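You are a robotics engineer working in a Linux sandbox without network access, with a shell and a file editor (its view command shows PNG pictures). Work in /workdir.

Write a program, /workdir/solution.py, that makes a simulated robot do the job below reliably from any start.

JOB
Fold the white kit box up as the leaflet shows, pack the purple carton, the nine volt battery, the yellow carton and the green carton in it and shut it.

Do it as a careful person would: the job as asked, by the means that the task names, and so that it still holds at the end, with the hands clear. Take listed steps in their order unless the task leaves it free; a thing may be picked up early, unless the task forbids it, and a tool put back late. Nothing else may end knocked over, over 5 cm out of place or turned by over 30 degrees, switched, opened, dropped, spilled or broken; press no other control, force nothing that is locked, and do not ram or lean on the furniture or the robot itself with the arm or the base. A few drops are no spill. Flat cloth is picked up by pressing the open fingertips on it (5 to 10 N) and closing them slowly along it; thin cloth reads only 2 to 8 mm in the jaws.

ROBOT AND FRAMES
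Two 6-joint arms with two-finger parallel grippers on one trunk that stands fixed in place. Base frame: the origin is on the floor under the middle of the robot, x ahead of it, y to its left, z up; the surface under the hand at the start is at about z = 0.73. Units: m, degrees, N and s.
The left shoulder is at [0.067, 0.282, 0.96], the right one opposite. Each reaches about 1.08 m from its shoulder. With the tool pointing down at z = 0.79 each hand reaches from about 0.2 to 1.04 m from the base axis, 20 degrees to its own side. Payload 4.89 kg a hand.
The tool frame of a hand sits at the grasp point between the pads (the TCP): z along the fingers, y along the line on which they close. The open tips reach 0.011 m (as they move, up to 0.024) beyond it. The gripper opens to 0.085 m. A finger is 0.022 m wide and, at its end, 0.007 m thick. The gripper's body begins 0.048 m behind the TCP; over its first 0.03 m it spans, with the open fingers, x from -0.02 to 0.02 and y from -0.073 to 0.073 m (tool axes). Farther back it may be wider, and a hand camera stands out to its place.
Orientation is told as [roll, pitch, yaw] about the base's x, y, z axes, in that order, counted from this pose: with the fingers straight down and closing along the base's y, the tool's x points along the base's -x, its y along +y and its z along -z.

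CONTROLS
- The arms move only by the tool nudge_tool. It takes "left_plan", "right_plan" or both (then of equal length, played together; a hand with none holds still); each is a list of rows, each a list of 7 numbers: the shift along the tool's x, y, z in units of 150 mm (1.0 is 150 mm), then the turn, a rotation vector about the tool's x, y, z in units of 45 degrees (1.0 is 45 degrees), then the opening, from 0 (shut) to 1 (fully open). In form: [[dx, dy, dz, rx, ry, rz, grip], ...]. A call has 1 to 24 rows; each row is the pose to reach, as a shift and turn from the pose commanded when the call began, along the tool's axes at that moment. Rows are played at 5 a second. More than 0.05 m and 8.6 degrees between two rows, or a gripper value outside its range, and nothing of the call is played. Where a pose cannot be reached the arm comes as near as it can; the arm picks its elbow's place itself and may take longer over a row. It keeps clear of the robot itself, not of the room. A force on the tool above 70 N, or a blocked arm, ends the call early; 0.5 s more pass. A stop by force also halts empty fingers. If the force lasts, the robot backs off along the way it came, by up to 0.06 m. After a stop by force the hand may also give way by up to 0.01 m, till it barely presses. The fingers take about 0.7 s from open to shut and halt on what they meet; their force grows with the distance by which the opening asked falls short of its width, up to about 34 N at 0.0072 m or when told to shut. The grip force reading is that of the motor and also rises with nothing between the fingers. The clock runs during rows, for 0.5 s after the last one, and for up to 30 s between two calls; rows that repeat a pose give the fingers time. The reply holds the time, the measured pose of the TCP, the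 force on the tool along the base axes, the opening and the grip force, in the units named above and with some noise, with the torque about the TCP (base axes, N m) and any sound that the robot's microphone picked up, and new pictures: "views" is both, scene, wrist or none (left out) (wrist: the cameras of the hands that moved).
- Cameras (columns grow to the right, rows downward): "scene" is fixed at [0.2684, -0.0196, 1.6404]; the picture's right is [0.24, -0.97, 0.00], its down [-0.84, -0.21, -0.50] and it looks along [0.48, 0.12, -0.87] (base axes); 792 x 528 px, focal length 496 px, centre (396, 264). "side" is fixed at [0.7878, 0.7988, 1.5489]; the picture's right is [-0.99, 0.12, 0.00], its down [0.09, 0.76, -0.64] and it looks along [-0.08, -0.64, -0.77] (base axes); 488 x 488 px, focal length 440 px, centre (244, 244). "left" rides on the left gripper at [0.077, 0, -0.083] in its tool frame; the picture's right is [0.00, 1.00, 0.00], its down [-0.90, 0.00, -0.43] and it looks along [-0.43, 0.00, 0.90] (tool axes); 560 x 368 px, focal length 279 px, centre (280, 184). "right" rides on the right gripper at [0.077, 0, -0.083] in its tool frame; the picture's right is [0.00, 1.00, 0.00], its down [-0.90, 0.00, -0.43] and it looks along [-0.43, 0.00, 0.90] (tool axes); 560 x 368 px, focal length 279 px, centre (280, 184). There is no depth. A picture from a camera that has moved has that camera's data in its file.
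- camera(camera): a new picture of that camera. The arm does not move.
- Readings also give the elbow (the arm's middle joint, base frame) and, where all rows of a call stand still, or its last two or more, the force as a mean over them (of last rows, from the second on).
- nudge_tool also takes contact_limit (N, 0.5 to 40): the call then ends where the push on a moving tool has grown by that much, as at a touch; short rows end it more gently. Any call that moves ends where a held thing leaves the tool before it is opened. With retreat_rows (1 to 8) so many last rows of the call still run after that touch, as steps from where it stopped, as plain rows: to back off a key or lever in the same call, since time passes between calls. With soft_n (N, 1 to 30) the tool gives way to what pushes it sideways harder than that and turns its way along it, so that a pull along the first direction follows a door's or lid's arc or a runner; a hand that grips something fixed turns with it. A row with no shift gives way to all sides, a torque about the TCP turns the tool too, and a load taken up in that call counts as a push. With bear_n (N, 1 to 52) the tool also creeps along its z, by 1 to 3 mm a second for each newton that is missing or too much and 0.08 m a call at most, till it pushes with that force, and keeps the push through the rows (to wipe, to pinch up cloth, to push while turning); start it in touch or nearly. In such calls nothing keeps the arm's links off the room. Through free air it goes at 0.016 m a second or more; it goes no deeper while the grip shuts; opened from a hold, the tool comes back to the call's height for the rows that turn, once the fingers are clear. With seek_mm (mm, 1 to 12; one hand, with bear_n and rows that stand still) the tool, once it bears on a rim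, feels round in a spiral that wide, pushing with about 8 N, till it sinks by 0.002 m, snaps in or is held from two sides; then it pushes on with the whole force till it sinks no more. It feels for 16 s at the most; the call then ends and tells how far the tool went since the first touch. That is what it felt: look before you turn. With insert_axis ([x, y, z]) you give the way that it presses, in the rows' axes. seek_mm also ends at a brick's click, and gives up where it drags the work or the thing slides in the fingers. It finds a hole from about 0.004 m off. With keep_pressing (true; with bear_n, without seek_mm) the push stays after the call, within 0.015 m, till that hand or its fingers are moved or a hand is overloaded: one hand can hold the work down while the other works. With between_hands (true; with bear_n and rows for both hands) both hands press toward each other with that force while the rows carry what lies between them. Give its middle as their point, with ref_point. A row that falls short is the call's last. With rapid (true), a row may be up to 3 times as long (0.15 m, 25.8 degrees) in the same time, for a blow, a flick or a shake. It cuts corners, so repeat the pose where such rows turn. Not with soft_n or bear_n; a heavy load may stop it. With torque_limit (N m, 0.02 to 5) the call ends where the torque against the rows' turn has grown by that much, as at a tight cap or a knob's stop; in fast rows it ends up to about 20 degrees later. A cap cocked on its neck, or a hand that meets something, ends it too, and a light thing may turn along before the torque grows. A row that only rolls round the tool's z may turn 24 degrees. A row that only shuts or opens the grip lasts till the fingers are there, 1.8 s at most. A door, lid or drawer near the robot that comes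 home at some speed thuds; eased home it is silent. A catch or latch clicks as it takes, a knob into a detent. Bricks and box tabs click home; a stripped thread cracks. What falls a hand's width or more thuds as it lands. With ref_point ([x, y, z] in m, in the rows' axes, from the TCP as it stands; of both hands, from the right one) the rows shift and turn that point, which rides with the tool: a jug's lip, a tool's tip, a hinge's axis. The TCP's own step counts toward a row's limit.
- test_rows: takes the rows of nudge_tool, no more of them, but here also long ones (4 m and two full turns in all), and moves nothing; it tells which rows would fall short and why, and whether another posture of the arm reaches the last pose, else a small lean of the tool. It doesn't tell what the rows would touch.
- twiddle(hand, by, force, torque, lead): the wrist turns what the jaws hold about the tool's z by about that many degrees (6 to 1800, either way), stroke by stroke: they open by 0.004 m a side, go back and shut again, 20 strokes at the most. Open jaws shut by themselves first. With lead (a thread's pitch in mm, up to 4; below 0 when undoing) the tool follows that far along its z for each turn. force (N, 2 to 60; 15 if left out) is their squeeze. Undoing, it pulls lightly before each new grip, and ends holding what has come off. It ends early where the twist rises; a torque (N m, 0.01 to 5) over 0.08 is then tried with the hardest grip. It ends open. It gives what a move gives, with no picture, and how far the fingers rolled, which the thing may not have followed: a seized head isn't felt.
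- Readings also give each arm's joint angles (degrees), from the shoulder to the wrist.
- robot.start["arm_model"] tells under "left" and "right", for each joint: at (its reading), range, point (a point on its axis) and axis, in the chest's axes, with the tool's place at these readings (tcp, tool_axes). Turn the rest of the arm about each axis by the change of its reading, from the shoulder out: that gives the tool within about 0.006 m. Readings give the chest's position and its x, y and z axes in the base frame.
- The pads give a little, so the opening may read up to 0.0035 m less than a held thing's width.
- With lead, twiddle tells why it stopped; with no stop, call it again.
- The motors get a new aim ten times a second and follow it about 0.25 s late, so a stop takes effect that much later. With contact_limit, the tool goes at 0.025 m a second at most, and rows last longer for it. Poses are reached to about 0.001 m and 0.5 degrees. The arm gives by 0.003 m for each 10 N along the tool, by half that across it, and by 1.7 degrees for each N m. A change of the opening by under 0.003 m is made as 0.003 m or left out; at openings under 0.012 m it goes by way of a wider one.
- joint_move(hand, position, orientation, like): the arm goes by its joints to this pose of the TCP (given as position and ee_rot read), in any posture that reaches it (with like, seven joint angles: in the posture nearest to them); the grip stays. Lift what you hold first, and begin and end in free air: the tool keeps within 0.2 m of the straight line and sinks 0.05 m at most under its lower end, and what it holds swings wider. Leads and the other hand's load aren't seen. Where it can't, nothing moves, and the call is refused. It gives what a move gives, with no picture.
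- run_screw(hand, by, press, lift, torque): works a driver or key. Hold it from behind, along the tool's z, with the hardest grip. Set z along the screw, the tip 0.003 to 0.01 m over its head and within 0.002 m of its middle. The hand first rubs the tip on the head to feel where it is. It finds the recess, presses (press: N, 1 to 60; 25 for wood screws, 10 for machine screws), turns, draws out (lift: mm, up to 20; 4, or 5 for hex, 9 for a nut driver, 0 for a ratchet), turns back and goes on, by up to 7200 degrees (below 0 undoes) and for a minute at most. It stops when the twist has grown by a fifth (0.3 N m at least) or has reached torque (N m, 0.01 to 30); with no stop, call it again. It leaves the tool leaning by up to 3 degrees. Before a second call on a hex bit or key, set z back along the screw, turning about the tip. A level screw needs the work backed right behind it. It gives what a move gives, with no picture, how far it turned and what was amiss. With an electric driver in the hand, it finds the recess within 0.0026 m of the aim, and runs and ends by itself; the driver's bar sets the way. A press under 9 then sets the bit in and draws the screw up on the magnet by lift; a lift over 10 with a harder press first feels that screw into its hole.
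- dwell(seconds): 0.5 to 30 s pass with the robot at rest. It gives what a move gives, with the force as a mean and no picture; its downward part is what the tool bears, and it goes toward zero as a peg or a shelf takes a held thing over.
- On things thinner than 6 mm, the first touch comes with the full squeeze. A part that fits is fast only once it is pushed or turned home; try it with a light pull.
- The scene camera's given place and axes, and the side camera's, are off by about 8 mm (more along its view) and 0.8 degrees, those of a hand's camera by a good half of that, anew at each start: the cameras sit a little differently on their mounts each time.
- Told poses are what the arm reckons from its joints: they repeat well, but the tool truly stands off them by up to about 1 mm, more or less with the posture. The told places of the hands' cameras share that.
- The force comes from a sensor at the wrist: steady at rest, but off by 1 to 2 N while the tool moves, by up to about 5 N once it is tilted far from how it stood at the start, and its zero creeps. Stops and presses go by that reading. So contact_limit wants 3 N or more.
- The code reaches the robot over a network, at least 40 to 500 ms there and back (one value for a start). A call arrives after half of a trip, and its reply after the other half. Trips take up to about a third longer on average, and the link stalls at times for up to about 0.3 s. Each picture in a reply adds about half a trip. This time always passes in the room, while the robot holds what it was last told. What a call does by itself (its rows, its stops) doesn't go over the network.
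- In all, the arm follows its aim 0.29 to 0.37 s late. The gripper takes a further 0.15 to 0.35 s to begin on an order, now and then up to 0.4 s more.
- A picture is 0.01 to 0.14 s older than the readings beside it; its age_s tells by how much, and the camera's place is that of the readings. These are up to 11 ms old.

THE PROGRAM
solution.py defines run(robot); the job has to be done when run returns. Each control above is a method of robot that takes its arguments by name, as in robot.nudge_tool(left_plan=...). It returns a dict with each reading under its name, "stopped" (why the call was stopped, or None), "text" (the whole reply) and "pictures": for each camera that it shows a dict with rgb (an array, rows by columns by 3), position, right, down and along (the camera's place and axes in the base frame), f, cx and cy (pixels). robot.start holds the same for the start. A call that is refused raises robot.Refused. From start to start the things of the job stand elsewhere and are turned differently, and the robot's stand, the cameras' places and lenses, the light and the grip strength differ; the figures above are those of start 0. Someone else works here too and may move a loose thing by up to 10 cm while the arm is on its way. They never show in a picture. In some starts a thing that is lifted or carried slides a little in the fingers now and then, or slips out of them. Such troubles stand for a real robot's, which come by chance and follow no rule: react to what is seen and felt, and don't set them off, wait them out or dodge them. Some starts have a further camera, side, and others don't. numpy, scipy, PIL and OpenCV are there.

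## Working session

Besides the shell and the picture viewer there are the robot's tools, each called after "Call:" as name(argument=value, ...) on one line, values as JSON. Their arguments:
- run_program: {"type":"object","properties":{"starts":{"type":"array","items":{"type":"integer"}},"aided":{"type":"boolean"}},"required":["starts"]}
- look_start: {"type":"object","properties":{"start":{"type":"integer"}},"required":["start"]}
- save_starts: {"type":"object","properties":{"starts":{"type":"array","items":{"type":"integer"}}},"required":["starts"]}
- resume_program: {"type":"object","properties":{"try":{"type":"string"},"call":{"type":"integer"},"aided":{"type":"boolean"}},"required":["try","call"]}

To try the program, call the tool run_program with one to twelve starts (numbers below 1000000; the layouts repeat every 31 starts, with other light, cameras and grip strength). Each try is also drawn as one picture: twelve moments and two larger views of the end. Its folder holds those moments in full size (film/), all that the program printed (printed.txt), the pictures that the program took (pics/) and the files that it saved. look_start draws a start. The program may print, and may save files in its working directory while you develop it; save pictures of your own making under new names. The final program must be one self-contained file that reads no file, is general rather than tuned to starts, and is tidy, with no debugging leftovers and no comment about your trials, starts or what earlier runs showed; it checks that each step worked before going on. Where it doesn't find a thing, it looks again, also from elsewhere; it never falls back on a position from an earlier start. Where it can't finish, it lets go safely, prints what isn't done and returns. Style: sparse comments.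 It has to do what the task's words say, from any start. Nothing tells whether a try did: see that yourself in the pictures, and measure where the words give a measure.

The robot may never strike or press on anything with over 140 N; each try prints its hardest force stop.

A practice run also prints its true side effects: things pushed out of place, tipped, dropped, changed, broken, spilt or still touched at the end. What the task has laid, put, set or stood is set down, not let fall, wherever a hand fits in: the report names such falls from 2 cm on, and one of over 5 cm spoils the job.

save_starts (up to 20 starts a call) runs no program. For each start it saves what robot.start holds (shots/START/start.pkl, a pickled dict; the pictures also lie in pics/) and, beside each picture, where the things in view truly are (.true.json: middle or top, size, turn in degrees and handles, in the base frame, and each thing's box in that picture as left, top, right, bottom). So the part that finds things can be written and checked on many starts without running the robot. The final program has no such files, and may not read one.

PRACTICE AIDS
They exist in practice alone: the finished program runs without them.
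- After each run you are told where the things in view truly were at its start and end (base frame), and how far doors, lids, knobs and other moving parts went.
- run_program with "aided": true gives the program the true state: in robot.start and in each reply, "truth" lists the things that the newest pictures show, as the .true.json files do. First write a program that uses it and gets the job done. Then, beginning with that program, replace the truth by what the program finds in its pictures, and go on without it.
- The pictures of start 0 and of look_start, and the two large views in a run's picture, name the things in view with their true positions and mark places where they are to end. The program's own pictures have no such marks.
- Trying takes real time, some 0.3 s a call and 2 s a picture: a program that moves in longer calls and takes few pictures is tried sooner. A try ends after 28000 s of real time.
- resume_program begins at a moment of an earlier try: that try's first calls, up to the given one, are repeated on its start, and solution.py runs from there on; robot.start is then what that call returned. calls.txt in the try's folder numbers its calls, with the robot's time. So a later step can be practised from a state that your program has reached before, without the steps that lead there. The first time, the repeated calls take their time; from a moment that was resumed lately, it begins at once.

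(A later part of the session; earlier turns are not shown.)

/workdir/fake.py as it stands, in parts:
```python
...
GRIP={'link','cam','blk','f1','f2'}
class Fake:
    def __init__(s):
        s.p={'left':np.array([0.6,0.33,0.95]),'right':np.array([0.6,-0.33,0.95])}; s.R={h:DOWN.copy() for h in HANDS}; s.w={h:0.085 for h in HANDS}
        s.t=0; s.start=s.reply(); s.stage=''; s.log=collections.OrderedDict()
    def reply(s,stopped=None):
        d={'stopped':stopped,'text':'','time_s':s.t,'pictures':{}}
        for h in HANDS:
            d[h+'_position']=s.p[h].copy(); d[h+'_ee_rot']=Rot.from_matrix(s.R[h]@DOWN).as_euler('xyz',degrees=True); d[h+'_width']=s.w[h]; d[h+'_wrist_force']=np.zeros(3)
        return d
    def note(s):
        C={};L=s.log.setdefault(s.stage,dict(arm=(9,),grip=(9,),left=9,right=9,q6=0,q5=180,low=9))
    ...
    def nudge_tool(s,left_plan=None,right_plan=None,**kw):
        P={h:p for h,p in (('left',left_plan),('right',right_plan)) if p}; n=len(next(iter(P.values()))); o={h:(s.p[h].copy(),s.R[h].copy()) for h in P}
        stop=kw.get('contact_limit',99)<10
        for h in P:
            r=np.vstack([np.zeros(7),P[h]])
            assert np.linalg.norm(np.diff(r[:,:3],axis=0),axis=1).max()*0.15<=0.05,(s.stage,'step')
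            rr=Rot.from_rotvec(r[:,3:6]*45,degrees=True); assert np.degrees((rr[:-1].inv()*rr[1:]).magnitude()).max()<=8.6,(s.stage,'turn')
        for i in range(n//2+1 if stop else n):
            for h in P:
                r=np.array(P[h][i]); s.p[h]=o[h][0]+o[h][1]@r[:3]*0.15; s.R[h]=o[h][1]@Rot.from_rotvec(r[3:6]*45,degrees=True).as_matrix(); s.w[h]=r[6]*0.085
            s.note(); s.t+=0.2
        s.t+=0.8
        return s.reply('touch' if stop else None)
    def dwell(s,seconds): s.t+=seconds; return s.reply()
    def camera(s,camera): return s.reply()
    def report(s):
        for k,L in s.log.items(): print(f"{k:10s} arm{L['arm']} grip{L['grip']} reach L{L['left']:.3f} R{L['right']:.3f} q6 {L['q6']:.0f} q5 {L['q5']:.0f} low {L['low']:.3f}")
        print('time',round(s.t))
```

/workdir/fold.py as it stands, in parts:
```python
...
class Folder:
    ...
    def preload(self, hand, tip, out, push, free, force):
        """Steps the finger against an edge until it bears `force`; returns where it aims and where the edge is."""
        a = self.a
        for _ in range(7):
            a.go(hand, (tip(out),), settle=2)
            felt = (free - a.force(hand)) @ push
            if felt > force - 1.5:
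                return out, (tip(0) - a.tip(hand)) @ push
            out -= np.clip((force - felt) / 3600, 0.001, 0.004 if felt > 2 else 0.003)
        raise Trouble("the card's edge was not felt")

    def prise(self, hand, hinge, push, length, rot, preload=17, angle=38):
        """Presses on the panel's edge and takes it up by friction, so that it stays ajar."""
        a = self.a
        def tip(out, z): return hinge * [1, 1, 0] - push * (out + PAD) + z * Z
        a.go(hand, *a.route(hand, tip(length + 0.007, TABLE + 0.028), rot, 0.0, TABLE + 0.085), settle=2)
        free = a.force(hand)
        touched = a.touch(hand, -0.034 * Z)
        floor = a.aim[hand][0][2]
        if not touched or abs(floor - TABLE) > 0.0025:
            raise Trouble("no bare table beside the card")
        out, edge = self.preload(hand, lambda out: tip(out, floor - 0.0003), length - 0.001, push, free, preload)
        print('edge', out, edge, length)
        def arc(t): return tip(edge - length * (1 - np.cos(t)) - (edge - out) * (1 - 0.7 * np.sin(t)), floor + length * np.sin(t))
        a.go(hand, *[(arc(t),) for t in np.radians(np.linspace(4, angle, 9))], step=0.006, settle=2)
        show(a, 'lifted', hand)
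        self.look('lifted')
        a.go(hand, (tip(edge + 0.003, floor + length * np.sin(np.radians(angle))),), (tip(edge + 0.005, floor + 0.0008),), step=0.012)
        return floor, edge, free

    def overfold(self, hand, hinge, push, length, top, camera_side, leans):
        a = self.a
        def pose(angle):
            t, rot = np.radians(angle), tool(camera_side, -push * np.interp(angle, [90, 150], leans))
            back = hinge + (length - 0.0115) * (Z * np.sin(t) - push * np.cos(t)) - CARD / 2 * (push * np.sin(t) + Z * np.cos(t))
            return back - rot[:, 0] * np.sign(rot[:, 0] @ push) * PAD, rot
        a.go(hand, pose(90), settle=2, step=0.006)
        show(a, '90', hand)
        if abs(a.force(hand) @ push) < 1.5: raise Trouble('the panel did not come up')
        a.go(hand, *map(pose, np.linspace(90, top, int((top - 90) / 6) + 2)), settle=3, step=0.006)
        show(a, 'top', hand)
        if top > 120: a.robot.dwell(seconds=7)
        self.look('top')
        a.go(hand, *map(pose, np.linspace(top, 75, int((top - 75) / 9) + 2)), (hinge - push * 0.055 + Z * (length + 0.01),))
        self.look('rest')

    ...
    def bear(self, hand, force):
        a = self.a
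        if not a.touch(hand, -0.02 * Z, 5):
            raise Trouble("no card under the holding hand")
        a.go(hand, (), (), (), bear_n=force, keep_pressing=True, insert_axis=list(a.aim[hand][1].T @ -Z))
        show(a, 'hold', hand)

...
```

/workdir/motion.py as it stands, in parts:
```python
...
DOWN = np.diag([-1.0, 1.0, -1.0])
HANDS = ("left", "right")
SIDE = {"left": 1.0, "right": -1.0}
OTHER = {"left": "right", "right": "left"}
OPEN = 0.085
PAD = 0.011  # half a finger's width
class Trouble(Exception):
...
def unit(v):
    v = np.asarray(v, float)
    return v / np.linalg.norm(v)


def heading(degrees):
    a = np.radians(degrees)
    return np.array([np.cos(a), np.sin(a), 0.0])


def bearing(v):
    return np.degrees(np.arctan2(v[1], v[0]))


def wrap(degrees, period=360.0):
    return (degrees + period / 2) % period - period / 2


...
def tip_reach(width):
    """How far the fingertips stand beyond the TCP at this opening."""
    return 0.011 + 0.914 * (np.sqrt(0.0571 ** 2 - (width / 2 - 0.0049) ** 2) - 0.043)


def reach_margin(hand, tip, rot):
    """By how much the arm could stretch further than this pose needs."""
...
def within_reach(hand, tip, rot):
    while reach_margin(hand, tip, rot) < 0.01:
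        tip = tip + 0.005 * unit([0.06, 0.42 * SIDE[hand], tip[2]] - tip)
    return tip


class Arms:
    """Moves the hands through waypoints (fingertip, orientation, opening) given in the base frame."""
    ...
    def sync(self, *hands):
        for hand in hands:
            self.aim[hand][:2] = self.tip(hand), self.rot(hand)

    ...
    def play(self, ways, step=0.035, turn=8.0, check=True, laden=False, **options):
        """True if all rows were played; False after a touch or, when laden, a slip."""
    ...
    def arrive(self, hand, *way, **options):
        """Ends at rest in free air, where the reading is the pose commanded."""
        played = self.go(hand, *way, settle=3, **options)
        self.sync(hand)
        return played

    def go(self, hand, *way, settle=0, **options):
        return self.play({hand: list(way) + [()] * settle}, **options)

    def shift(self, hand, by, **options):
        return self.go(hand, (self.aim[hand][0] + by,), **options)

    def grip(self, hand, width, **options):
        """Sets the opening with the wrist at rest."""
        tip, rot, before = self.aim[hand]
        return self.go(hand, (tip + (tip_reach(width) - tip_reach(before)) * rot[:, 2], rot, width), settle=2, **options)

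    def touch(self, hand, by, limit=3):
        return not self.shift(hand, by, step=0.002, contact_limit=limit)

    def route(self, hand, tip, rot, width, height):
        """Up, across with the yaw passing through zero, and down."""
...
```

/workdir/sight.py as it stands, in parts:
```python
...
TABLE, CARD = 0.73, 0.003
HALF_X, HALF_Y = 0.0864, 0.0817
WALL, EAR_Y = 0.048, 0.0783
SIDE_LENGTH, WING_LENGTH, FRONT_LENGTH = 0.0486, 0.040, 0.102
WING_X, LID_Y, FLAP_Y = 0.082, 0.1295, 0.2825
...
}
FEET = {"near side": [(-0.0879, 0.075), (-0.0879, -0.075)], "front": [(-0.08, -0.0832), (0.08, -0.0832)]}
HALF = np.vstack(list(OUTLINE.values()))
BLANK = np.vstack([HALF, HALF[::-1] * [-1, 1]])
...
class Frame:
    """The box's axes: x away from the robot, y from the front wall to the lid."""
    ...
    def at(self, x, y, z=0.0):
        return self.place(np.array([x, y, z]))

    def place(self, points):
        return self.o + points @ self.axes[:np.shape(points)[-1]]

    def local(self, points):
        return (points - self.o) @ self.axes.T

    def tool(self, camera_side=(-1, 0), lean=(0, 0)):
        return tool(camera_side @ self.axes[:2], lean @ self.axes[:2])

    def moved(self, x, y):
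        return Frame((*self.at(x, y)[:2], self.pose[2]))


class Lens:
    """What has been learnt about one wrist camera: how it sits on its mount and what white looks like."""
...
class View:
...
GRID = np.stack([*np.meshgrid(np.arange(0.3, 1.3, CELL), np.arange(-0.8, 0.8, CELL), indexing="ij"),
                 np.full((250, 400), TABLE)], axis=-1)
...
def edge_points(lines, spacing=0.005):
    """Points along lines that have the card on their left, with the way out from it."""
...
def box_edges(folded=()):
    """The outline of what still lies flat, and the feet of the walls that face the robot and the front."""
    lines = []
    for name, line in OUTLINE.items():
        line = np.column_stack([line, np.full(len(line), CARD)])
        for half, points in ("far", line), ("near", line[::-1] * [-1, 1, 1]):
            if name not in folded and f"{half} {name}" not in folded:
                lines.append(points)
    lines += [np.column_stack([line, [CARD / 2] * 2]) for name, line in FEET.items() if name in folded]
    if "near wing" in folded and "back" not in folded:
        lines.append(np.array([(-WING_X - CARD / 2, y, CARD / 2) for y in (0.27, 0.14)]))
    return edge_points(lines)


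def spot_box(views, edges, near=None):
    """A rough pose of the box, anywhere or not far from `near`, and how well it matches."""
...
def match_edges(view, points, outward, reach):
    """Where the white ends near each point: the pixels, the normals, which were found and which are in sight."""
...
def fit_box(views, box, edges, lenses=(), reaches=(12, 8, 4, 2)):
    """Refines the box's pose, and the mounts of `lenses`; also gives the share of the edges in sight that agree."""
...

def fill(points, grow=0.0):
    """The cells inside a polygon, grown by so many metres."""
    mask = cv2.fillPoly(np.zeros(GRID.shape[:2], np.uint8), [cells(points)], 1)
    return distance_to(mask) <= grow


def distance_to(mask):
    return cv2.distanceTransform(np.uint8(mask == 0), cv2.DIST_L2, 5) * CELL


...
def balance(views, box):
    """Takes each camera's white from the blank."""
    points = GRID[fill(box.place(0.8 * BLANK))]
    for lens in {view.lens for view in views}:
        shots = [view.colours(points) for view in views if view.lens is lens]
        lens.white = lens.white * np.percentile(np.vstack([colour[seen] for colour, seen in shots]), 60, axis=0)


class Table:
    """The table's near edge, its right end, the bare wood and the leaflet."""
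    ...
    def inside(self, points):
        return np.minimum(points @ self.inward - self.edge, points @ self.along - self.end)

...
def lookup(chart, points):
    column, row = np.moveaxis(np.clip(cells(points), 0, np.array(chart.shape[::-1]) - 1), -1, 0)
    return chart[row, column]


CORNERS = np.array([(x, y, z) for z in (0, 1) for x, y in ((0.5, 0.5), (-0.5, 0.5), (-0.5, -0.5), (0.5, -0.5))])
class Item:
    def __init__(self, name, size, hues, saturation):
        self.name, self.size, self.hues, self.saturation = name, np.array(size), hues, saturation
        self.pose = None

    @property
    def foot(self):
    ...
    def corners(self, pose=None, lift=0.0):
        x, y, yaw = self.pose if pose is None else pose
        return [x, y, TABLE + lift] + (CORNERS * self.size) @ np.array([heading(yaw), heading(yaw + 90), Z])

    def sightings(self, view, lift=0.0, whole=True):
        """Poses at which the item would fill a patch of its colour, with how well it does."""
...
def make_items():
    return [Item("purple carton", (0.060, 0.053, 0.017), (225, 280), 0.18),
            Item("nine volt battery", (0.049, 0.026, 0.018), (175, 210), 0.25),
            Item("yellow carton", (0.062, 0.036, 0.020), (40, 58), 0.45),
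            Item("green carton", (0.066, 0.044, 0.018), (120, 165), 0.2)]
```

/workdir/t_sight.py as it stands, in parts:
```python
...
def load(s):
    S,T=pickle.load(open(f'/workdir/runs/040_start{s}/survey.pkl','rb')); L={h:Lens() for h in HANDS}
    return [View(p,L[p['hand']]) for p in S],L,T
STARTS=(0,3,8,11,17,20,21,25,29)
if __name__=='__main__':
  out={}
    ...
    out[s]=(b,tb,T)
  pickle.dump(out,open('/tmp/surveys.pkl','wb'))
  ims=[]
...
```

View /tmp/a.png

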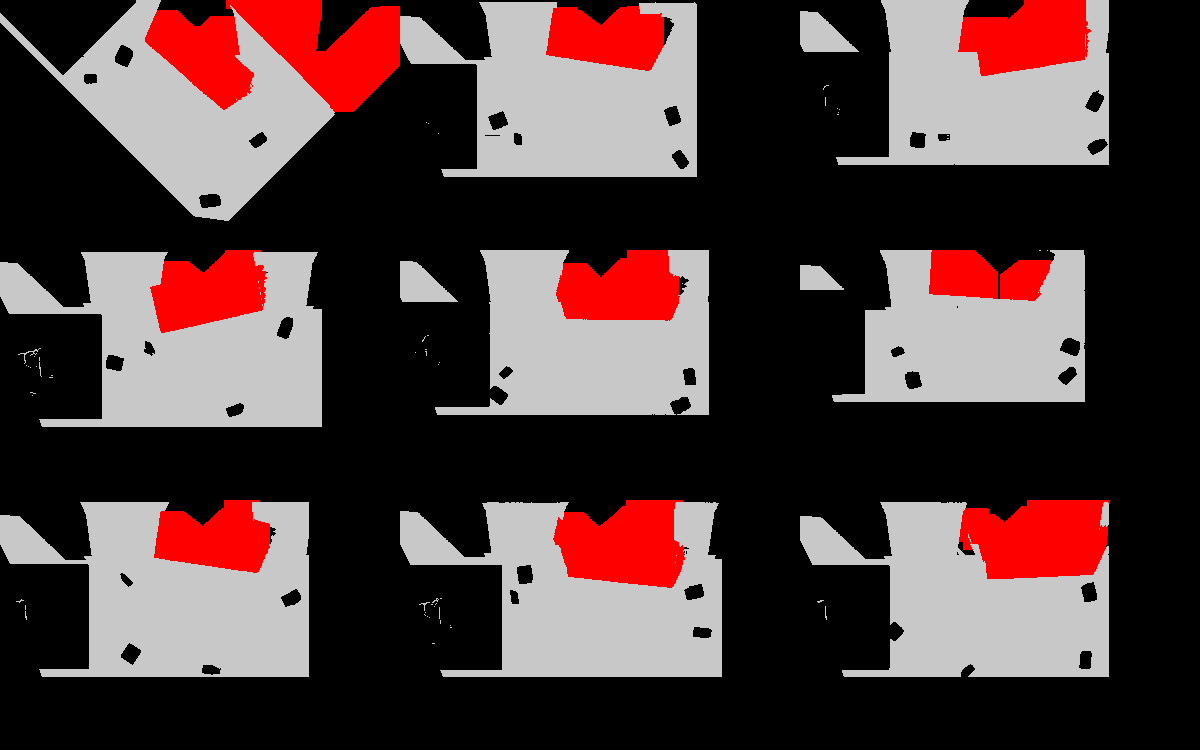

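```bash
cd /workdir; cat > job.py <<'E'
from collections import namedtuple
from sight import *

OVERHANG = 0.065  # from the table's edge to the middle of the box while it is folded
WORK = np.array([(-0.14, -0.19), (-0.02, -0.26), (0.02, -0.26), (0.04, -0.19), (0.135, -0.14), (0.17, -0.03),
                 (0.185, 0.2), (0.07, 0.33), (0, 0.355), (-0.14, 0.33)])
SURVEY = [(0.62, 0.24, 1.03, 5), (0.86, 0.30, 1.02, -5), (0.72, 0.42, 1.0, 0)]
FURTHER = [(0.68, 0.16, 1.03, 0), (0.86, 0.44, 1.0, -10), (0.55, 0.38, 1.0, 0), (0.84, 0.19, 1.02, -12)]

# For each fold: which hand works, where and how it leans; then where the other holds, its camera side, lean and opening.
Stage = namedtuple("Stage", "worker point lean spot camera_side tilt opening")
STAGES = {
    "far side": Stage("front", (0.153, -0.03), (0, 0), (-0.042, -0.03), (-1, 0), (-25, 0), 0.07),
    "near side": Stage("back", (-0.135, 0), (-40, 0), (0.03, 0), (-1, 0), (20, 0), OPEN),
    "front ears": Stage("front", (0.135, -0.1), (0, 0), (0, 0.15), (0, 1), (0, 0), 0.07),
    "back ears": Stage("back", (0.135, 0.1), (0, 0), (0, -0.15), (0, -1), (0, 0), 0.07),
    "front": Stage("front", (0, -0.2), (0, 0), (0, 0.022), (0, 1), (0, 27), 0.06),
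    "far wing": Stage("back", (0.14, 0.22), (0, 0), (-0.042, 0.22), (-1, 0), (-25, 0), 0.07),
    "near wing": Stage("front", (-0.122, 0.22), (-40, 0), (0.03, 0.22), (-1, 0), (20, 0), 0.07),
    "flap": Stage("back", (0, 0.34), (0, 0), (0, 0.18), (0, -1), (0, -20), 0.07),
    "back": Stage("back", (-0.085, 0.118), (-50, 0), (0, 0), (0, -1), (0, -15), 0.06),
}
TRAY_STAGES, LID_STAGES = list(STAGES)[:5], list(STAGES)[5:]
SLOTS = [(-0.036, 0.026), (-0.036, -0.034), (0.036, -0.03), (0.036, 0.028)]
GRIP_HEIGHT = 0.0065


def casting(box, name):
    """The reach to spare in this fold and the hand that works; the hands swap if that helps a short reach."""
    stage = STAGES[name]

    def spare(worker):
        return min(reach_margin(worker, box.at(*stage.point), box.tool(lean=stage.lean)),
                   reach_margin(OTHER[worker], box.at(*stage.spot), box.tool(stage.camera_side, stage.tilt)), 0.015)

    usual = getattr(box, stage.worker)
    worker = max((usual, OTHER[usual]), key=spare)
    return spare(worker), worker


def best_shift(home):
    """The least move along the table's edge that brings the lid within reach."""
    shifted = [home.moved(0, -shift) for shift in np.arange(0, 0.111, 0.01)]
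    return max(((min(casting(box, name)[0] for name in LID_STAGES), box) for box in shifted), key=lambda pair: pair[0])


class Bench:
    """Keeps track of the box and the things on the table, and moves them."""

    def __init__(self, robot):
        self.robot, self.arms = robot, Arms(robot)
        self.lenses = {hand: Lens() for hand in HANDS}
        self.items, self.folded = make_items(), []
        self.table = self.box = self.home = self.carrier = None

    def view(self, hand):
        return View(self.robot.camera(camera=hand)["pictures"][hand], self.lenses[hand], self.arms.width(hand))

    def overlook(self, x, y, z, lean):
        a = self.arms
        a.play({h: a.route(h, np.array([x, y * SIDE[h], z]), tool(-X, lean * X), OPEN, 1.0) + [()] * 3 for h in HANDS},
               step=0.045)
        a.sync(*HANDS)
        return [self.view(hand) for hand in HANDS]

    def survey(self):
        """Finds the blank, calibrates the wrist cameras on it, and maps the table."""
        a = self.arms
        views = [view for pose in SURVEY for view in self.overlook(*pose)]
        box, match = spot_box(views, box_edges())
        for pose in FURTHER:
            if match < 0.4:
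                views += self.overlook(*pose)
                box, match = spot_box(views, box_edges())
        if match < 0.4:
            raise Trouble("the flat box was not found")
        middle = np.minimum(box.at(0, 0.07), [0.8, np.inf, TABLE])
        for hand in HANDS:
            aside = a.aim[hand]
            for yaw, height in (75, 0.2), (0, 0.15), (-75, 0.2):
                ahead = heading(yaw * SIDE[hand])
                a.arrive(hand, (within_reach(hand, middle + 0.02 * ahead + height * Z, tool(-ahead)), tool(-ahead)), step=0.045)
                views.append(self.view(hand))
            a.go(hand, (np.array([0.66, 0.42 * SIDE[hand], 1.0]), DOWN), step=0.045)
        balance(views, box)
        self.box, agreement = fit_box(views, box, box_edges(), list(self.lenses.values()))
        if agreement < 0.6:
            raise Trouble("the box's outline was not clear")
        self.table = Table(views, self.box)
        for item in self.items:
            if not self.spot(item, views):
                self.search(item)

    def spot(self, item, views, close=False):
        hits = [(match, pose) for view in views for match, pose in item.sightings(view, item.lift, not close)
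                if match > 0.65 and self.table.inside(np.append(pose[:2], 0)) > 0
                and (not close or np.linalg.norm(pose[:2] - item.pose[:2]) < 0.16)]
        if hits:
            item.pose = max(hits, key=lambda hit: hit[0])[1]
        return bool(hits)

    def search(self, item):
        if not any(self.spot(item, self.overlook(*pose)) for pose in SURVEY + FURTHER):
            raise Trouble(f"the {item.name} was not found")

    def locate(self, *hands):
        views, edges = [self.view(hand) for hand in hands], box_edges(self.folded)
        box, agreement = fit_box(views, self.box, edges)
        for pose in [None] + FURTHER * (len(hands) == 2):
            if agreement < 0.55:
                views = views if pose is None else self.overlook(*pose)
                box, agreement = fit_box(views, spot_box(views, edges, self.box)[0], edges)
        if agreement < 0.55:
            raise Trouble("the box's edges were not found")
        self.box = box
        return box

    def headroom(self, hand):
        """A height at which this hand passes over the box."""
        return TABLE + (0.22 if "back" in self.folded and hand == self.box.back else 0.1)

    def rest(self, *hands):
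        """Each hand waits at its end of the box, with its camera on it."""
        a, home, ways = self.arms, self.home, {}
        for hand in hands:
            end, y = (-1, -0.26) if hand == home.front else (1, 0.42)
            side = unit([-0.4, end])
            tip, rot = home.at(-0.08, y, 0.15), home.tool(side, 12 * side)
            if np.linalg.norm(a.aim[hand][0] - tip) > 0.005:
                ways[hand] = a.route(hand, tip, rot, OPEN, self.headroom(hand)) + [()] * 3
        if ways:
            a.play(ways, step=0.045)
            a.sync(*ways)

    def press(self, hand, spot, rot, opening):
        """Sets the open fingertips down on the card."""
        a = self.arms
        tip = self.box.at(*spot, CARD + PAD * np.linalg.norm(rot[:2, 2]))
        a.arrive(hand, *a.route(hand, tip + 0.02 * Z, rot, opening, TABLE + 0.1))
        if not a.touch(hand, -0.032 * Z, 5):
            raise Trouble("no card under the holding hand")

    def let_go(self, hand):
        a = self.arms
        a.sync(hand)
        a.arrive(hand, (a.aim[hand][0] + 0.025 * Z,), (a.aim[hand][0] + 0.1 * Z,), check=False)

    def drag(self):
        """Slides the box to its place under two fingertips."""
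        a, box = self.arms, self.box
        hand = box.front if reach_margin(box.front, box.o, DOWN) > 0.005 else box.back
        side = -box.y if abs(bearing(box.y)) < 138 and hand == box.front else box.y
        self.press(hand, (0, 0), tool(side), 0.06)
        box = self.locate(OTHER[hand])
        tip, rot, _ = a.aim[hand]
        if np.abs(box.local(tip)[:2]).max() < 0.04:
            turn = Rotation.from_rotvec(np.radians(wrap(self.home.pose[2] - box.pose[2])) * Z).as_matrix()
            a.go(hand, (), (), bear_n=8)
            a.go(hand, (self.home.o + turn @ (tip - box.o), turn @ rot), step=0.008, turn=2, settle=2, bear_n=8)
            self.box = self.home
        self.let_go(hand)

    def square(self):
        """Sees where the box is and, if it is not in its place at the table's edge, brings it there."""
        for _ in range(6):
            self.rest(*HANDS)
            box = self.locate(*HANDS)
            middle, lid = self.home.local(box.o), self.home.local(box.at(0, 0.22))
            if abs(middle[0]) < 0.006 and abs(lid[0]) < 0.009 and abs(middle[1]) < 0.012:
                return box
            self.clear_way()
            self.drag()
        raise Trouble("the box would not slide to its place")

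    def taken(self, home):
        """How far each cell is from where the box will slide and the hands will work."""
        way = np.append(home.pose[:2] - self.box.pose[:2], wrap(home.pose[2] - self.box.pose[2]))
        zone = fill(home.place(WORK))
        for part in np.linspace(0, 1, 8):
            zone |= fill(Frame(self.box.pose + part * way).place(BLANK))
        return distance_to(zone)

    def in_the_way(self, item, taken):
        return lookup(taken, item.corners()).min() < 0.012 or lookup(taken, item.foot) < 0.03

    def parking(self, hand, near, taken, others):
        """The nearest free spot on this hand's side, or None."""
        free = ((taken > 0.055) & (self.table.inside(GRID) > 0.045) & (self.table.leaflet > 0.085)
                & (distance_to(~self.table.bare) > 0.04) & (GRID[..., 1] * SIDE[hand] > 0.08)
                & (np.linalg.norm(GRID[..., :2] - [0.06, 0.42 * SIDE[hand]], axis=-1) < 0.895))
        for foot in others:
            free &= np.linalg.norm(GRID - foot, axis=-1) > 0.1
        spots = GRID[free]
        return spots[np.linalg.norm(spots - near, axis=1).argmin()] if len(spots) else None

    def choose_home(self):
        """Picks the place at the table's edge that is within reach and needs the fewest things moved."""
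        table, options = self.table, []
        for item in self.items:
            table.bare |= fill(item.corners()[:4], 0.03) & table.top
        yaw = bearing(table.along * np.sign(table.along @ self.box.y))
        for along in np.arange(table.end + 0.2, table.end + 0.7, 0.01):
            home = Frame((*((table.edge + OVERHANG) * table.inward + along * table.along)[:2], yaw))
            if table.inside(np.array([home.at(0, -0.225), home.at(0, 0.365)])).min() < 0:
                continue
            lid_reach, lid_home = best_shift(home)
            reach = min(lid_reach, *(casting(home, name)[0] for name in TRAY_STAGES))
            cost = 400 * (0.015 - reach) + 10 * abs(home.at(0, 0.06)[1]) + 10 * np.linalg.norm(lid_home.o - home.o)
            options.append((cost, home))

        def total(option):
            cost, home = option
            taken, feet = self.taken(home), [item.foot for item in self.items]
            for i, item in enumerate(self.items):
                if self.in_the_way(item, taken):
                    spot = self.parking(HANDS[int(item.pose[1] < 0)], feet[i], taken, feet[:i] + feet[i + 1:])
                    cost, feet[i] = (cost + 5, feet[i]) if spot is None else (cost + 0.4, spot)
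            return cost

        self.home = min(sorted(options, key=lambda option: option[0])[:18], key=total)[1]

    def clear_way(self):
        if not self.folded:
            taken = self.taken(self.home)
            for item in self.items:
                if self.in_the_way(item, taken):
                    self.park(item)

    def stance(self, item):
        """The best way to take the item: hand, fingertip, orientation and the width gripped."""
        box, options = self.box, []
        room = self.table.leaflet
        if "back" in self.folded:
            room = np.minimum(room, distance_to(fill(box.place(np.array([(x, y) for x, y in CORNERS[:4, :2]]) * [0.17, 0.14] + [0, 0.17]))))
        for hand in HANDS:
            for turn in 0, 90, 180, 270:
                ahead, width = heading(item.pose[2] + turn), item.size[1 if turn % 180 == 0 else 0]
                for lean in (0, 10, 20, 30) * (abs(bearing(ahead)) < 130):
                    rot = tool(-ahead, -lean * ahead)
                    tip = item.foot + (item.lift + GRIP_HEIGHT + 0.6 * PAD * np.sin(np.radians(lean))) * Z
                    reach = min(reach_margin(hand, tip - gap * rot[:, 2], rot) for gap in (0, 0.1))
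                    bulk = tip + np.array([(0.105, 0, -0.12), (0, 0.075, -0.06), (0, -0.075, -0.06)]) @ rot.T
                    cost = (lean / 30 + 0.8 * (turn % 180 > 0) + abs(bearing(ahead)) / 400
                            + abs(wrap(bearing(ahead) - bearing(-self.arms.aim[hand][1][:, 0]))) / 600
                            + 200 * max(0, 0.012 - reach) + 50 * max(0, 0.025 - lookup(room, bulk).min())
                            - 2 * SIDE[hand] * np.clip(item.pose[1] - box.o[1], -0.1, 0.1) / 0.1)
                    options.append((cost, hand, tip, rot, width))
        return min(options, key=lambda option: option[0])[1:]

    def approach(self, item):
        """Brings a hand just over the item, following it if it has moved."""
        a, gap, before = self.arms, 0.11, None
        for _ in range(9):
            hand, tip, rot, _ = self.stance(item)
            self.rest(OTHER[hand])
            height = self.headroom(hand) if hand != before else a.aim[hand][0][2] * (gap > 0.1)
            a.arrive(hand, *a.route(hand, tip - gap * rot[:, 2], rot, OPEN, height))
            before = hand
            if not self.spot(item, [self.view(hand)], close=True):
                if gap < 0.1:
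                    gap = 0.11
                    continue
                self.search(item)
                before = None
                continue
            stance = self.stance(item)
            settled = stance[0] == hand and np.linalg.norm(stance[1] - tip) < 0.025 and np.abs(stance[2] - rot).max() < 0.3
            if settled and gap < 0.1:
                return stance
            gap = 0.06 if settled else 0.11
        raise Trouble(f"no hand could be brought over the {item.name}")

    def take(self, item):
        """Lifts the item; returns the hand, the width gripped and the fingertips' height over the item's base."""
        a = self.arms
        for _ in range(5):
            hand, tip, rot, width = self.approach(item)
            opening = min(OPEN, width + (0.013 if item.lift else 0.026))
            ready = tip - (tip_reach(width) - tip_reach(opening)) * rot[:, 2]
            a.go(hand, (ready - 0.05 * rot[:, 2], rot, opening))
            if a.go(hand, (ready,), step=0.005, settle=1, contact_limit=5):
                a.grip(hand, width - 0.006)
                self.carrier, height = hand, a.tip(hand)[2] - TABLE - item.lift
                if abs(a.width(hand) - width) < 0.0035 and self.carry([(a.aim[hand][0] + 0.03 * Z,)], width, step=0.008):
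                    return hand, width, height
            self.release(hand, opening)
        raise Trouble(f"the {item.name} could not be picked up")

    def carry(self, way, width, **options):
        """False if the thing has slipped out."""
        a, hand = self.arms, self.carrier
        return a.arrive(hand, *way, laden=True, **options) and a.width(hand) > width - 0.0035

    def release(self, hand, opening):
        a = self.arms
        a.grip(hand, opening, check=False)
        self.carrier = None
        a.arrive(hand, (a.aim[hand][0] - 0.07 * a.aim[hand][1][:, 2],), check=False)

    def set_down(self, item, goal, rot, hold, clearance):
        """Carries the item to `goal`, a point of the surface it is to lie on, and feels it down. False after a slip."""
        a, (hand, width, height) = self.arms, hold
        way = a.route(hand, goal + (height + 0.06) * Z, rot, None, clearance)
        for low in False, True:
            if not self.carry(way, width, step=0.025 if len(way) > 1 else 0.005):
                break
            tip = a.aim[hand][0]
            item.pose, item.lift = np.append(tip[:2], item.pose[2]), tip[2] - height - TABLE
            slide = (item.foot - tip) @ rot[:, 0] if self.spot(item, [self.view(hand)], close=True) else 0.0
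            over = goal - np.clip(slide, -0.025, 0.025) * rot[:, 0] * [1, 1, 0]
            a.go(hand, (np.append(over[:2], tip[2]),), step=0.005, laden=True)
            way = [(over + (height + 0.012) * Z,)]
            if low:
                a.go(hand, (over + (height - 0.004) * Z,), step=0.002, contact_limit=3, laden=True)
        item.lift = goal[2] - TABLE
        placed = a.width(hand) > width - 0.0035
        self.release(hand, width + 0.008)
        return placed

    def park(self, item):
        """Moves the item to a spot from which it is easy to take."""
        a = self.arms
        for _ in range(4):
            hold = self.take(item)
            hand, taken = hold[0], self.taken(self.home)
            goal = self.parking(hand, item.foot, taken, [other.foot for other in self.items if other is not item])
            if goal is None:
                raise Trouble(f"there is no room to put the {item.name} aside")
            if self.set_down(item, goal, a.aim[hand][1], hold, TABLE + 0.05):
                a.arrive(hand, (None, None, OPEN))
                if self.spot(item, [self.view(hand)], close=True) and not self.in_the_way(item, taken):
                    return self.rest(hand)
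        raise Trouble(f"the {item.name} could not be put aside")


class Job(Bench):
    def fold(self, name):
        """One hand holds the card down while the other creases it."""
        a, stage = self.arms, STAGES[name]
        box = self.square()
        worker = casting(box, name)[1]
        holder, rot = OTHER[worker], box.tool(stage.camera_side, stage.tilt)
        self.press(holder, stage.spot, rot, stage.opening)
        a.go(holder, settle=4, bear_n=30, keep_pressing=True, insert_axis=list(rot.T @ -Z))
        if np.linalg.norm(self.locate(worker).o - box.o) > 0.015:
            raise Trouble("the box moved before it was held")
        box = self.box
        if name.endswith(("side", "wing")):
            x, length, top = (HALF_X, SIDE_LENGTH, 166) if name.endswith("side") else (WING_X, WING_LENGTH, 170)
            if name.startswith("far"):
                self.fold_flat(worker, box.at(x, stage.point[1], CARD / 2), -box.x, length, top, -box.x)
            else:
                self.fold_overhanging(worker, box.at(-x, stage.point[1], CARD / 2), box.x, length, top)
        elif name.endswith("ears"):
            for across in 1, -1:
                self.turn_ear(worker, across, np.sign(stage.point[1]))
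        elif name == "front":
            self.raise_front(worker)
            self.roll_over(worker)
            self.seat(worker)
        elif name == "flap":
            # Only creased: its spring against the front wall is what keeps the lid shut.
            self.fold_flat(worker, box.at(0, FLAP_Y, CARD / 2), -box.y, WING_LENGTH, 98, box.y)
        else:
            self.raise_back(worker)
        self.folded.append(name)
        self.rest(worker)
        self.let_go(holder)

    def preload(self, hand, tip, out, push, free, force):
        """Steps the finger against an edge until it bears `force`; returns where it aims and where the edge is."""
        a = self.arms
        for _ in range(7):
            a.go(hand, (tip(out),), settle=2)
            felt = (free - a.force(hand)) @ push
            if felt > force - 1.5:
                return out, (tip(0) - a.tip(hand)) @ push
            out -= np.clip((force - felt) / 3600, 0.001, 0.004 if felt > 2 else 0.003)
        raise Trouble("the card's edge was not felt")

    def prise(self, hand, hinge, push, length, rot, preload=17, angle=38):
        """Presses on a flat panel's edge and takes it up by friction, so that it stays ajar."""
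        a = self.arms

        def tip(out, z):
            return hinge * [1, 1, 0] - push * (out + PAD) + z * Z

        def arc(t):
            return tip(edge - length * (1 - np.cos(t)) - (edge - out) * (1 - 0.7 * np.sin(t)), floor + length * np.sin(t))

        a.arrive(hand, *a.route(hand, tip(length + 0.007, TABLE + 0.02), rot, 0.0, TABLE + 0.09))
        free = a.force(hand)
        touched = a.touch(hand, -0.026 * Z)
        floor = a.aim[hand][0][2]
        if not touched or abs(floor - TABLE) > 0.0027:
            raise Trouble("no bare table beside the card")
        out, edge = self.preload(hand, lambda out: tip(out, floor - 0.0003), length - 0.001, push, free, preload)
        a.go(hand, *[(arc(t),) for t in np.radians(np.linspace(4, angle, 9))], step=0.006, settle=2)
        a.go(hand, (tip(edge + 0.003, floor + length * np.sin(np.radians(angle))),), (tip(edge + 0.005, floor + 0.0008),),
             step=0.012)
        return floor, edge, free

    def overfold(self, hand, hinge, push, length, top, camera_side, leans):
        """Takes a raised panel on to `top` degrees, so that it springs back to about upright."""
        a = self.arms

        def pose(angle):
            t, rot = np.radians(angle), tool(camera_side, -push * np.interp(angle, [90, 150], leans))
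            back = (hinge + (length - 0.0115) * (Z * np.sin(t) - push * np.cos(t))
                    - CARD / 2 * (push * np.sin(t) + Z * np.cos(t)))
            return back - rot[:, 0] * np.sign(rot[:, 0] @ push) * PAD, rot

        a.go(hand, pose(90), settle=2, step=0.006)
        loaded = a.force(hand)
        a.go(hand, *map(pose, np.linspace(90, top, int((top - 90) / 6) + 2)), settle=3, step=0.006)
        if top > 120:
            self.robot.dwell(seconds=7)
        a.go(hand, *map(pose, np.linspace(top, 75, int((top - 75) / 9) + 2)), (hinge - push * 0.055 + Z * (length + 0.01),),
             settle=3)
        if (a.force(hand) - loaded) @ push < 1.2:
            raise Trouble("the panel did not come up")

    def fold_flat(self, hand, hinge, push, length, top, camera_side):
        a = self.arms
        floor, edge, free = self.prise(hand, hinge, push, length, tool(camera_side))

        def tip(out, z):
            return hinge * [1, 1, 0] - push * (out + PAD) + z * Z

        _, edge = self.preload(hand, lambda out: tip(out, floor + 0.0008), edge - 0.002, push, free, 6)
        slip = length * np.cos(np.radians(15)) + 0.0005 - edge
        a.go(hand, *[(tip((length - 0.002) * np.cos(t) + 0.0015 * np.sin(t) - slip, floor + length * np.sin(t) - 0.009),)
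                     for t in np.radians(np.arange(20, 75, 10))], step=0.005)
        self.overfold(hand, hinge + push * np.clip(slip, -0.003, 0.003), push, length, top, camera_side, (0, 10))

    def fold_overhanging(self, hand, hinge, push, length, top):
        a, way = self.arms, []
        for angle in range(0, 81, 10):
            t, rot = np.radians(angle), tool(-push, -push * (40 - angle * 0.22))
            corner = hinge + length * (Z * np.sin(t) - push * np.cos(t)) - CARD / 2 * (push * np.sin(t) + Z * np.cos(t))
            way.append((corner + 0.011 * rot[:, 2] + PAD * rot[:, 0], rot))
        under, rot = way[0][0] - 0.006 * Z, way[0][1]
        a.arrive(hand, *a.route(hand, under - 0.022 * push, rot, 0.0, TABLE + 0.075))
        a.go(hand, (under,), *way, step=0.006)
        self.overfold(hand, hinge, push, length, top, -push, (22, 20))

    def turn_ear(self, hand, across, along):
        a, box = self.arms, self.box
        inward, outward = -across * box.x, along * box.y
        pivot, top = box.at(across * HALF_X, along * EAR_Y, 0.016), 165 if along > 0 else 153

        def tip(angle):
            t = np.radians(angle)
            gap = CARD / 2 + PAD * abs(np.cos(t)) + 0.007 * abs(np.sin(t))
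            return pivot + 0.038 * (outward * np.cos(t) + inward * np.sin(t)) - gap * (inward * np.cos(t) - outward * np.sin(t))

        a.arrive(hand, *a.route(hand, tip(-62), box.tool(), 0.0, TABLE + 0.085))
        a.go(hand, *[(tip(t),) for t in np.linspace(-50, top, 18)], settle=2)
        if along > 0:
            self.robot.dwell(seconds=7)
        a.go(hand, *[(tip(t),) for t in np.linspace(top, 55, 7)], (tip(55) + 0.07 * Z,))

    def raise_front(self, hand):
        """Kinks the inner wall and pushes the whole front up, so that it stays clear of the table."""
        a, box = self.arms, self.box
        hinge = box.at(0, -HALF_Y, CARD / 2)
        floor, _, _ = self.prise(hand, hinge - 0.053 * box.y, box.y, FRONT_LENGTH - 0.053, tool(-box.y), 16, 36)
        path = [(0.0995, 0.0008), (0.097, 0.009), (0.0935, 0.017), (0.089, 0.026), (0.084, 0.035), (0.076, 0.047),
                (0.066, 0.058), (0.055, 0.064), (0.043, 0.067), (0.015, 0.067), (0.0, 0.068)]
        way = [(box.at(0, -HALF_Y - out - PAD, floor - TABLE + z),) for out, z in path + [(0.08, 0.072)]]
        a.go(hand, *way[:-1], step=0.005, settle=2)
        a.go(hand, way[-1])

    def roll_over(self, hand):
        """One finger backs the front wall while the other rolls the inner wall over it; then both pinch it down."""
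        a, box = self.arms, self.box

        def pose(out, height, lean, width):
            rot = box.tool(lean=(0, -lean))
            return box.at(0, -HALF_Y - out, height) + rot[:, 1] * np.sign(rot[:, 1] @ box.y) * width / 2, rot, width

        a.arrive(hand, pose(0.125, 0.05, 55, 0.04), pose(0.125, 0.033, 55, 0.04))
        for path in ([(0.085, 0.02, 55, 0.04), (0.055, 0.023, 55, 0.04), (0.04, 0.027, 55, 0.04), (0.02, 0.033, 55, 0.042),
                      (0.001, 0.037, 55, 0.046), (0.001, 0.035, 38, 0.048)],
                     [(0.001, 0.031, 23, 0.047), (0.001, 0.027, 13, 0.039), (0.001, 0.024, 8, 0.029)],
                     [(0.001, 0.023, 4, 0.019), (0.001, 0.024, 2, 0.014)], [(-0.0032, 0.026, 0, 0.0)], [(-0.0032, -0.005, 0, 0.0)]):
            a.go(hand, *[pose(*point) for point in path], step=0.005, turn=4, settle=3, check=False)
        a.sync(hand)
        a.grip(hand, 0.03, check=False)

    def seat(self, hand):
        """Presses the doubled wall down so that its tabs sit in their slots."""
        a, box = self.arms, self.box
        a.arrive(hand, (a.aim[hand][0] + 0.065 * Z,), (box.at(0, -0.0765, 0.067), box.tool(), 0.0), check=False)
        a.touch(hand, -0.02 * Z, 5)
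        for force in 20, 35:
            a.go(hand, settle=4, bear_n=force)
            a.sync(hand)
        top = box.local(a.tip(hand))[2]
        a.arrive(hand, (a.aim[hand][0] + 0.03 * Z,), check=False)
        if abs(top - 0.051) > 0.005:
            raise Trouble("the inner wall did not latch")

    def raise_back(self, hand):
        """Hooks the back wall where it overhangs the table and creases it upright."""
        a, box = self.arms, self.box
        rot = box.tool(lean=(-50, 0))

        def tip(angle):
            t = np.radians(angle)
            normal = Z * np.cos(t) - box.y * np.sin(t)
            edge = box.at(-HALF_X, HALF_Y + 0.036 * np.cos(t), CARD / 2 + 0.036 * np.sin(t)) - CARD / 2 * normal
            push = unit(box.x * np.cos(t) + np.tan(np.radians(50)) * normal)
            return (edge - push * (PAD * abs(push @ rot[:, 0]) + 0.007 * abs(push @ rot[:, 1]))
                    + min(0.011 + angle / 5000, 0.016) * rot[:, 2])

        under = tip(0) - 0.005 * Z
        a.arrive(hand, *a.route(hand, under - 0.026 * box.x, rot, 0.0, TABLE + 0.075))
        a.go(hand, (under,), *[(tip(t),) for t in np.linspace(0, 93, 18)], settle=2)
        self.robot.dwell(seconds=10)
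        a.go(hand, *[(tip(t),) for t in np.linspace(90, 28, 7)], (tip(28) - 0.05 * box.x,), (box.at(-0.17, 0.3, 0.1),))

    def pack(self, item):
        a = self.arms
        for _ in range(5):
            box = self.square()
            x, y = SLOTS[self.items.index(item)]
            slot = np.array([x * SIDE[box.back], y, CARD])
            _, _, rot, width = self.approach(item)
            if width > item.size[1] or rot[2, 2] > -0.999:
                self.park(item)
                continue
            hold = self.take(item)
            placed = self.set_down(item, box.place(slot), box.tool(), hold, self.headroom(hold[0]))
            a.arrive(hold[0], (None, None, OPEN))
            if placed and self.spot(item, [self.view(hold[0])], close=True):
                if np.abs(box.local(item.foot) - slot)[:2].max() < 0.007:
                    return
        raise Trouble(f"the {item.name} would not go into its place")

    def shut(self):
        """The back hand lays the lid over while the front hand stops the box and then tucks the flap in."""
        a, box = self.arms, self.square()
        front, back = box.front, box.back

        def tucking(y, z, lean=0):
            rot = box.tool((0, -1), (0, -lean))
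            return box.at(0, y, z) + PAD * rot[:, 0], rot, 0.07

        def behind(angle, along, ahead=0.0, tilt=38):
            wall, lid = np.radians([min(angle, 90), angle])
            rot = box.tool((0, 1), (0, tilt))
            point = box.at(0, HALF_Y + WALL * np.cos(wall) + along * np.cos(lid) + CARD / 2 * np.sin(lid) - ahead,
                           CARD / 2 + WALL * np.sin(wall) + along * np.sin(lid) - CARD / 2 * np.cos(lid))
            return point + PAD * rot[:, 0], rot, 0.07

        def on_lid(slope, along=0.052):
            return behind(180 - slope, along, 0.001, np.clip(slope - 5, 20, 38))

        a.arrive(front, *a.route(front, *tucking(-0.097, 0.044, 35), TABLE + 0.1))
        a.go(front, tucking(-0.0835, 0.044, 35), settle=2)
        tip, rot, width = behind(35, 0.018)
        a.arrive(back, (tip + 0.2 * box.y + 0.04 * Z, rot, width), (tip + 0.16 * box.y,), (tip + 0.02 * box.y,))
        a.go(back, *[behind(angle, 0.018) for angle in np.linspace(35, 90, 12)], step=0.006, settle=2)
        a.go(back, *[on_lid(slope, np.interp(slope, [21, 60], [0.052, 0.018])) for slope in np.linspace(85, 21, 14)],
             step=0.004, settle=2)
        a.arrive(front, tucking(-0.118, 0.044, 35), tucking(-0.118, 0.076), step=0.012)
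        a.go(front, tucking(-0.1, 0.076), tucking(-0.087, 0.063), tucking(-0.078, 0.058), tucking(-0.0705, 0.0555),
             step=0.004, settle=2)
        a.go(back, *map(on_lid, (19, 16, 13, 11, 9, 7, 5, 3)), step=0.002, settle=2, check=False)
        a.go(front, tucking(-0.1, 0.06), step=0.005, settle=2)
        a.go(back, on_lid(3), on_lid(0), settle=2, check=False)
        a.arrive(front, tucking(-0.1, 0.09), tucking(-0.05, 0.078, 15))
        a.go(front, tucking(-0.05, 0.049, 15), step=0.002, settle=2, contact_limit=12)
        self.robot.dwell(seconds=5)
        a.arrive(back, (a.aim[back][0] + 0.1 * Z + 0.05 * box.y,), step=0.015, check=False)
        a.go(front, (a.aim[front][0] + 0.006 * Z,), step=0.002)
        a.go(front, (a.aim[front][0] + 0.05 * Z - 0.08 * box.y,), step=0.01)
        self.rest(*HANDS)
        self.robot.dwell(seconds=3)
        if not is_shut(self.view(front), self.locate(front)):
            raise Trouble("the lid did not stay down")

    def withdraw(self):
        """Sets down what is carried and draws both hands back the way their fingers point."""
        a = self.arms
        a.sync(*HANDS)
        if self.carrier:
            a.shift(self.carrier, (TABLE - a.aim[self.carrier][0][2]) * Z, step=0.005, contact_limit=4, check=False)
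            self.release(self.carrier, min(OPEN, a.width(self.carrier) + 0.012))
        for hand in sorted(HANDS, key=lambda hand: a.force(hand)[2]):
            tip, rot, _ = a.aim[hand]
            if tip[2] < TABLE + 0.1:
                a.arrive(hand, (tip - 0.03 * rot[:, 2],), (tip - 0.03 * rot[:, 2] + 0.08 * Z,), step=0.015, check=False)

    def stand_for_lid(self):
        self.home = best_shift(self.home)[1]

    def stand_for_packing(self):
        self.home = self.home.moved(0.03, 0)

    def steps(self):
        yield "find the box and the things to pack", self.survey
        yield "choose where to fold", self.choose_home
        for name in STAGES:
            if name == LID_STAGES[0]:
                yield "bring the lid within reach", self.stand_for_lid
            yield f"fold the {name}", lambda name=name: self.fold(name)
        yield "slide the box wholly onto the table", self.stand_for_packing
        for item in self.items:
            yield f"pack the {item.name}", lambda item=item: self.pack(item)
        yield "shut the box", self.shut

    def attempt(self, name, step):
        for _ in range(3):
            try:
                step()
                return True
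            except Trouble as trouble:
                print(f"Trying to {name}: {trouble}.")
            try:
                self.withdraw()
            except Trouble as trouble:
                print(f"Drawing back: {trouble}.")
        return False


def run(robot):
    job = Job(robot)
    steps = list(job.steps())
    for done, step in enumerate(steps):
        if not job.attempt(*step):
            print("Not done: " + "; ".join(name for name, _ in steps[done:]) + ".")
            return
    print("The box is folded, packed and shut.")
E
python3 - <<'E'
s=open('/workdir/sight.py').read()
s=s.replace('''        self.pose = None

''','''        self.pose, self.lift = None, 0.0

''')
s=s.replace('''def fill(points''','''def is_shut(view, box):
    """A lid that stands up would hide the top edges of the far and the back wall."""
    for line in [(0.0879, -0.07), (0.0879, 0.07)], [(0.07, 0.0832), (-0.07, 0.0832)]:
        points, outward = edge_points([np.column_stack([line, [0.051] * 2])])
        if match_edges(view, box.place(points), outward @ box.axes, 4)[2].mean() < 0.6:
            return False
    return True


def fill(points''')
open('/workdir/sight.py','w').write(s)
E
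cat > dry.py <<'E'
import sys,io,contextlib,pickle
from fake import *
import job
from job import *
S=pickle.load(open('/tmp/surveys.pkl','rb'))
class Dry(Job):
    def view(s,h): return None
    def locate(s,*h): return s.box
    def spot(s,item,views,close=False): return True
    def preload(s,hand,tip,out,*a): s.arms.go(hand,(tip(out-0.004),)); return out-0.004,out
    def carry(s,way,width,**o): s.arms.arrive(s.carrier,*way,**o); return True
def make(k):
    b,tb,T=S[k]; r=Fake(); j=Dry(r); j.box,j.table=b,tb
    for it in j.items: it.pose=np.array([*T[it.name]['centre'][:2],T[it.name]['yaw']])
    return r,j
if __name__=='__main__':
  job.is_shut=lambda *a:True
  for k in eval(sys.argv[1]):
    r,j=make(k); j.choose_home()
    print('--- start',k,'home',j.home.pose.round(3),'lid',best_shift(j.home)[1].pose.round(3),'in way',[i.name[0] for i in j.items if j.in_the_way(i,j.taken(j.home))],' '.join(f"{casting(j.home if n in TRAY_STAGES else best_shift(j.home)[1],n)[1][0]}{casting(j.home if n in TRAY_STAGES else best_shift(j.home)[1],n)[0]*1000:.0f}" for n in STAGES))
    if len(sys.argv)>2:
        r.stage='first'; j.square()
        for name,step in list(j.steps())[2:]:
            r.stage=name[-14:]
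            try: step()
            except Trouble as e: print(name,e)
        r.report(sys.argv[2]=='all')
E
python3 - <<'E'
s=open('/workdir/fake.py').read()
s=s.replace("class Fake:\n","class Fake:\n    class Refused(Exception): pass\n")
s=s.replace("d[h+'_width']=s.w[h]; d[h+'_wrist_force']=np.zeros(3)","d[h+'_width']=s.w[h]+0.005; d[h+'_wrist_force']=np.zeros(3)")
s=s.replace("stop=kw.get('contact_limit',99)<10","stop=False")
s=s.replace("""            s.note(); s.t+=0.2""","""            s.t+=0.2
            if i%2==0 or i==n-1: s.note()
            if 'contact_limit' in kw and s.w[h]!=-1 and (s.p[h]+tip_reach(s.w[h])*s.R[h][:,2])[2]<0.7305 : stop=True; break""")
s=s.replace("""    def report(s):
        for k,L in s.log.items(): print(""","""    def report(s,every=True):
        for k,L in s.log.items():
          if every or L['arm'][0]<0.03 or L['grip'][0]<0.012 or min(L['left'],L['right'])<0.005 or L['q5']<25 or L['q6']>175: print(""")
open('/workdir/fake.py','w').write(s)
s=open('/workdir/dry.py').read()
s=s.replace("    def carry(","    def press(s,hand,spot,rot,opening):\n        try: Job.press(s,hand,spot,rot,opening)\n        except Trouble: pass\n    def overfold(s,*a):\n        try: Job.overfold(s,*a)\n        except Trouble: pass\n    def carry(")
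open('/workdir/dry.py','w').write(s)
E
time python3 dry.py "(0,3,8,11,17,20,21,25,29)"
```

```text
--- start 0 home [ 0.563  0.061 45.   ] lid [ 0.549  0.047 45.   ] in way ['g'] r15 l15 r15 l15 r15 l15 l15 l15 l15
--- start 3 home [ 6.53e-01  7.80e-02 -9.00e+01] lid [ 6.53e-01  7.80e-02 -9.00e+01] in way [] l15 r15 l15 r15 l15 r15 l15 r15 r15
--- start 8 home [ 7.02e-01 -6.90e-02  9.00e+01] lid [ 7.02e-01 -6.90e-02  9.00e+01] in way ['n'] r15 l15 r15 l15 r15 l15 r15 l15 l15
--- start 11 home [ 6.54e-01 -6.20e-02  9.00e+01] lid [ 6.54e-01 -6.20e-02  9.00e+01] in way ['y'] r15 l15 r15 l15 r15 l15 r15 l15 l15
--- start 17 home [ 7.03e-01 -5.80e-02  9.00e+01] lid [ 7.03e-01 -5.80e-02  9.00e+01] in way ['g'] r15 l15 r15 l15 r15 l15 r15 l15 l15
--- start 20 home [ 7.54e-01  5.80e-02 -9.00e+01] lid [ 7.54e-01  5.80e-02 -9.00e+01] in way ['p', 'y'] l15 r15 l15 r14 l15 r15 l15 r15 r15
--- start 21 home [ 6.55e-01 -5.80e-02  9.00e+01] lid [ 6.55e-01 -5.80e-02  9.00e+01] in way ['p', 'y'] r15 l15 r15 l15 r15 l15 r15 l15 l15
--- start 25 home [ 6.53e-01 -6.00e-02  9.00e+01] lid [ 6.53e-01 -6.00e-02  9.00e+01] in way [] r15 l15 r15 l15 r15 l15 r15 l15 l15
--- start 29 home [ 6.53e-01 -4.80e-02  9.00e+01] lid [ 6.53e-01 -4.80e-02  9.00e+01] in way ['n'] r15 l15 r15 l15 r15 l15 r15 l15 l15
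real	0m18.687s
user	0m17.919s
sys	0m0.825s
```

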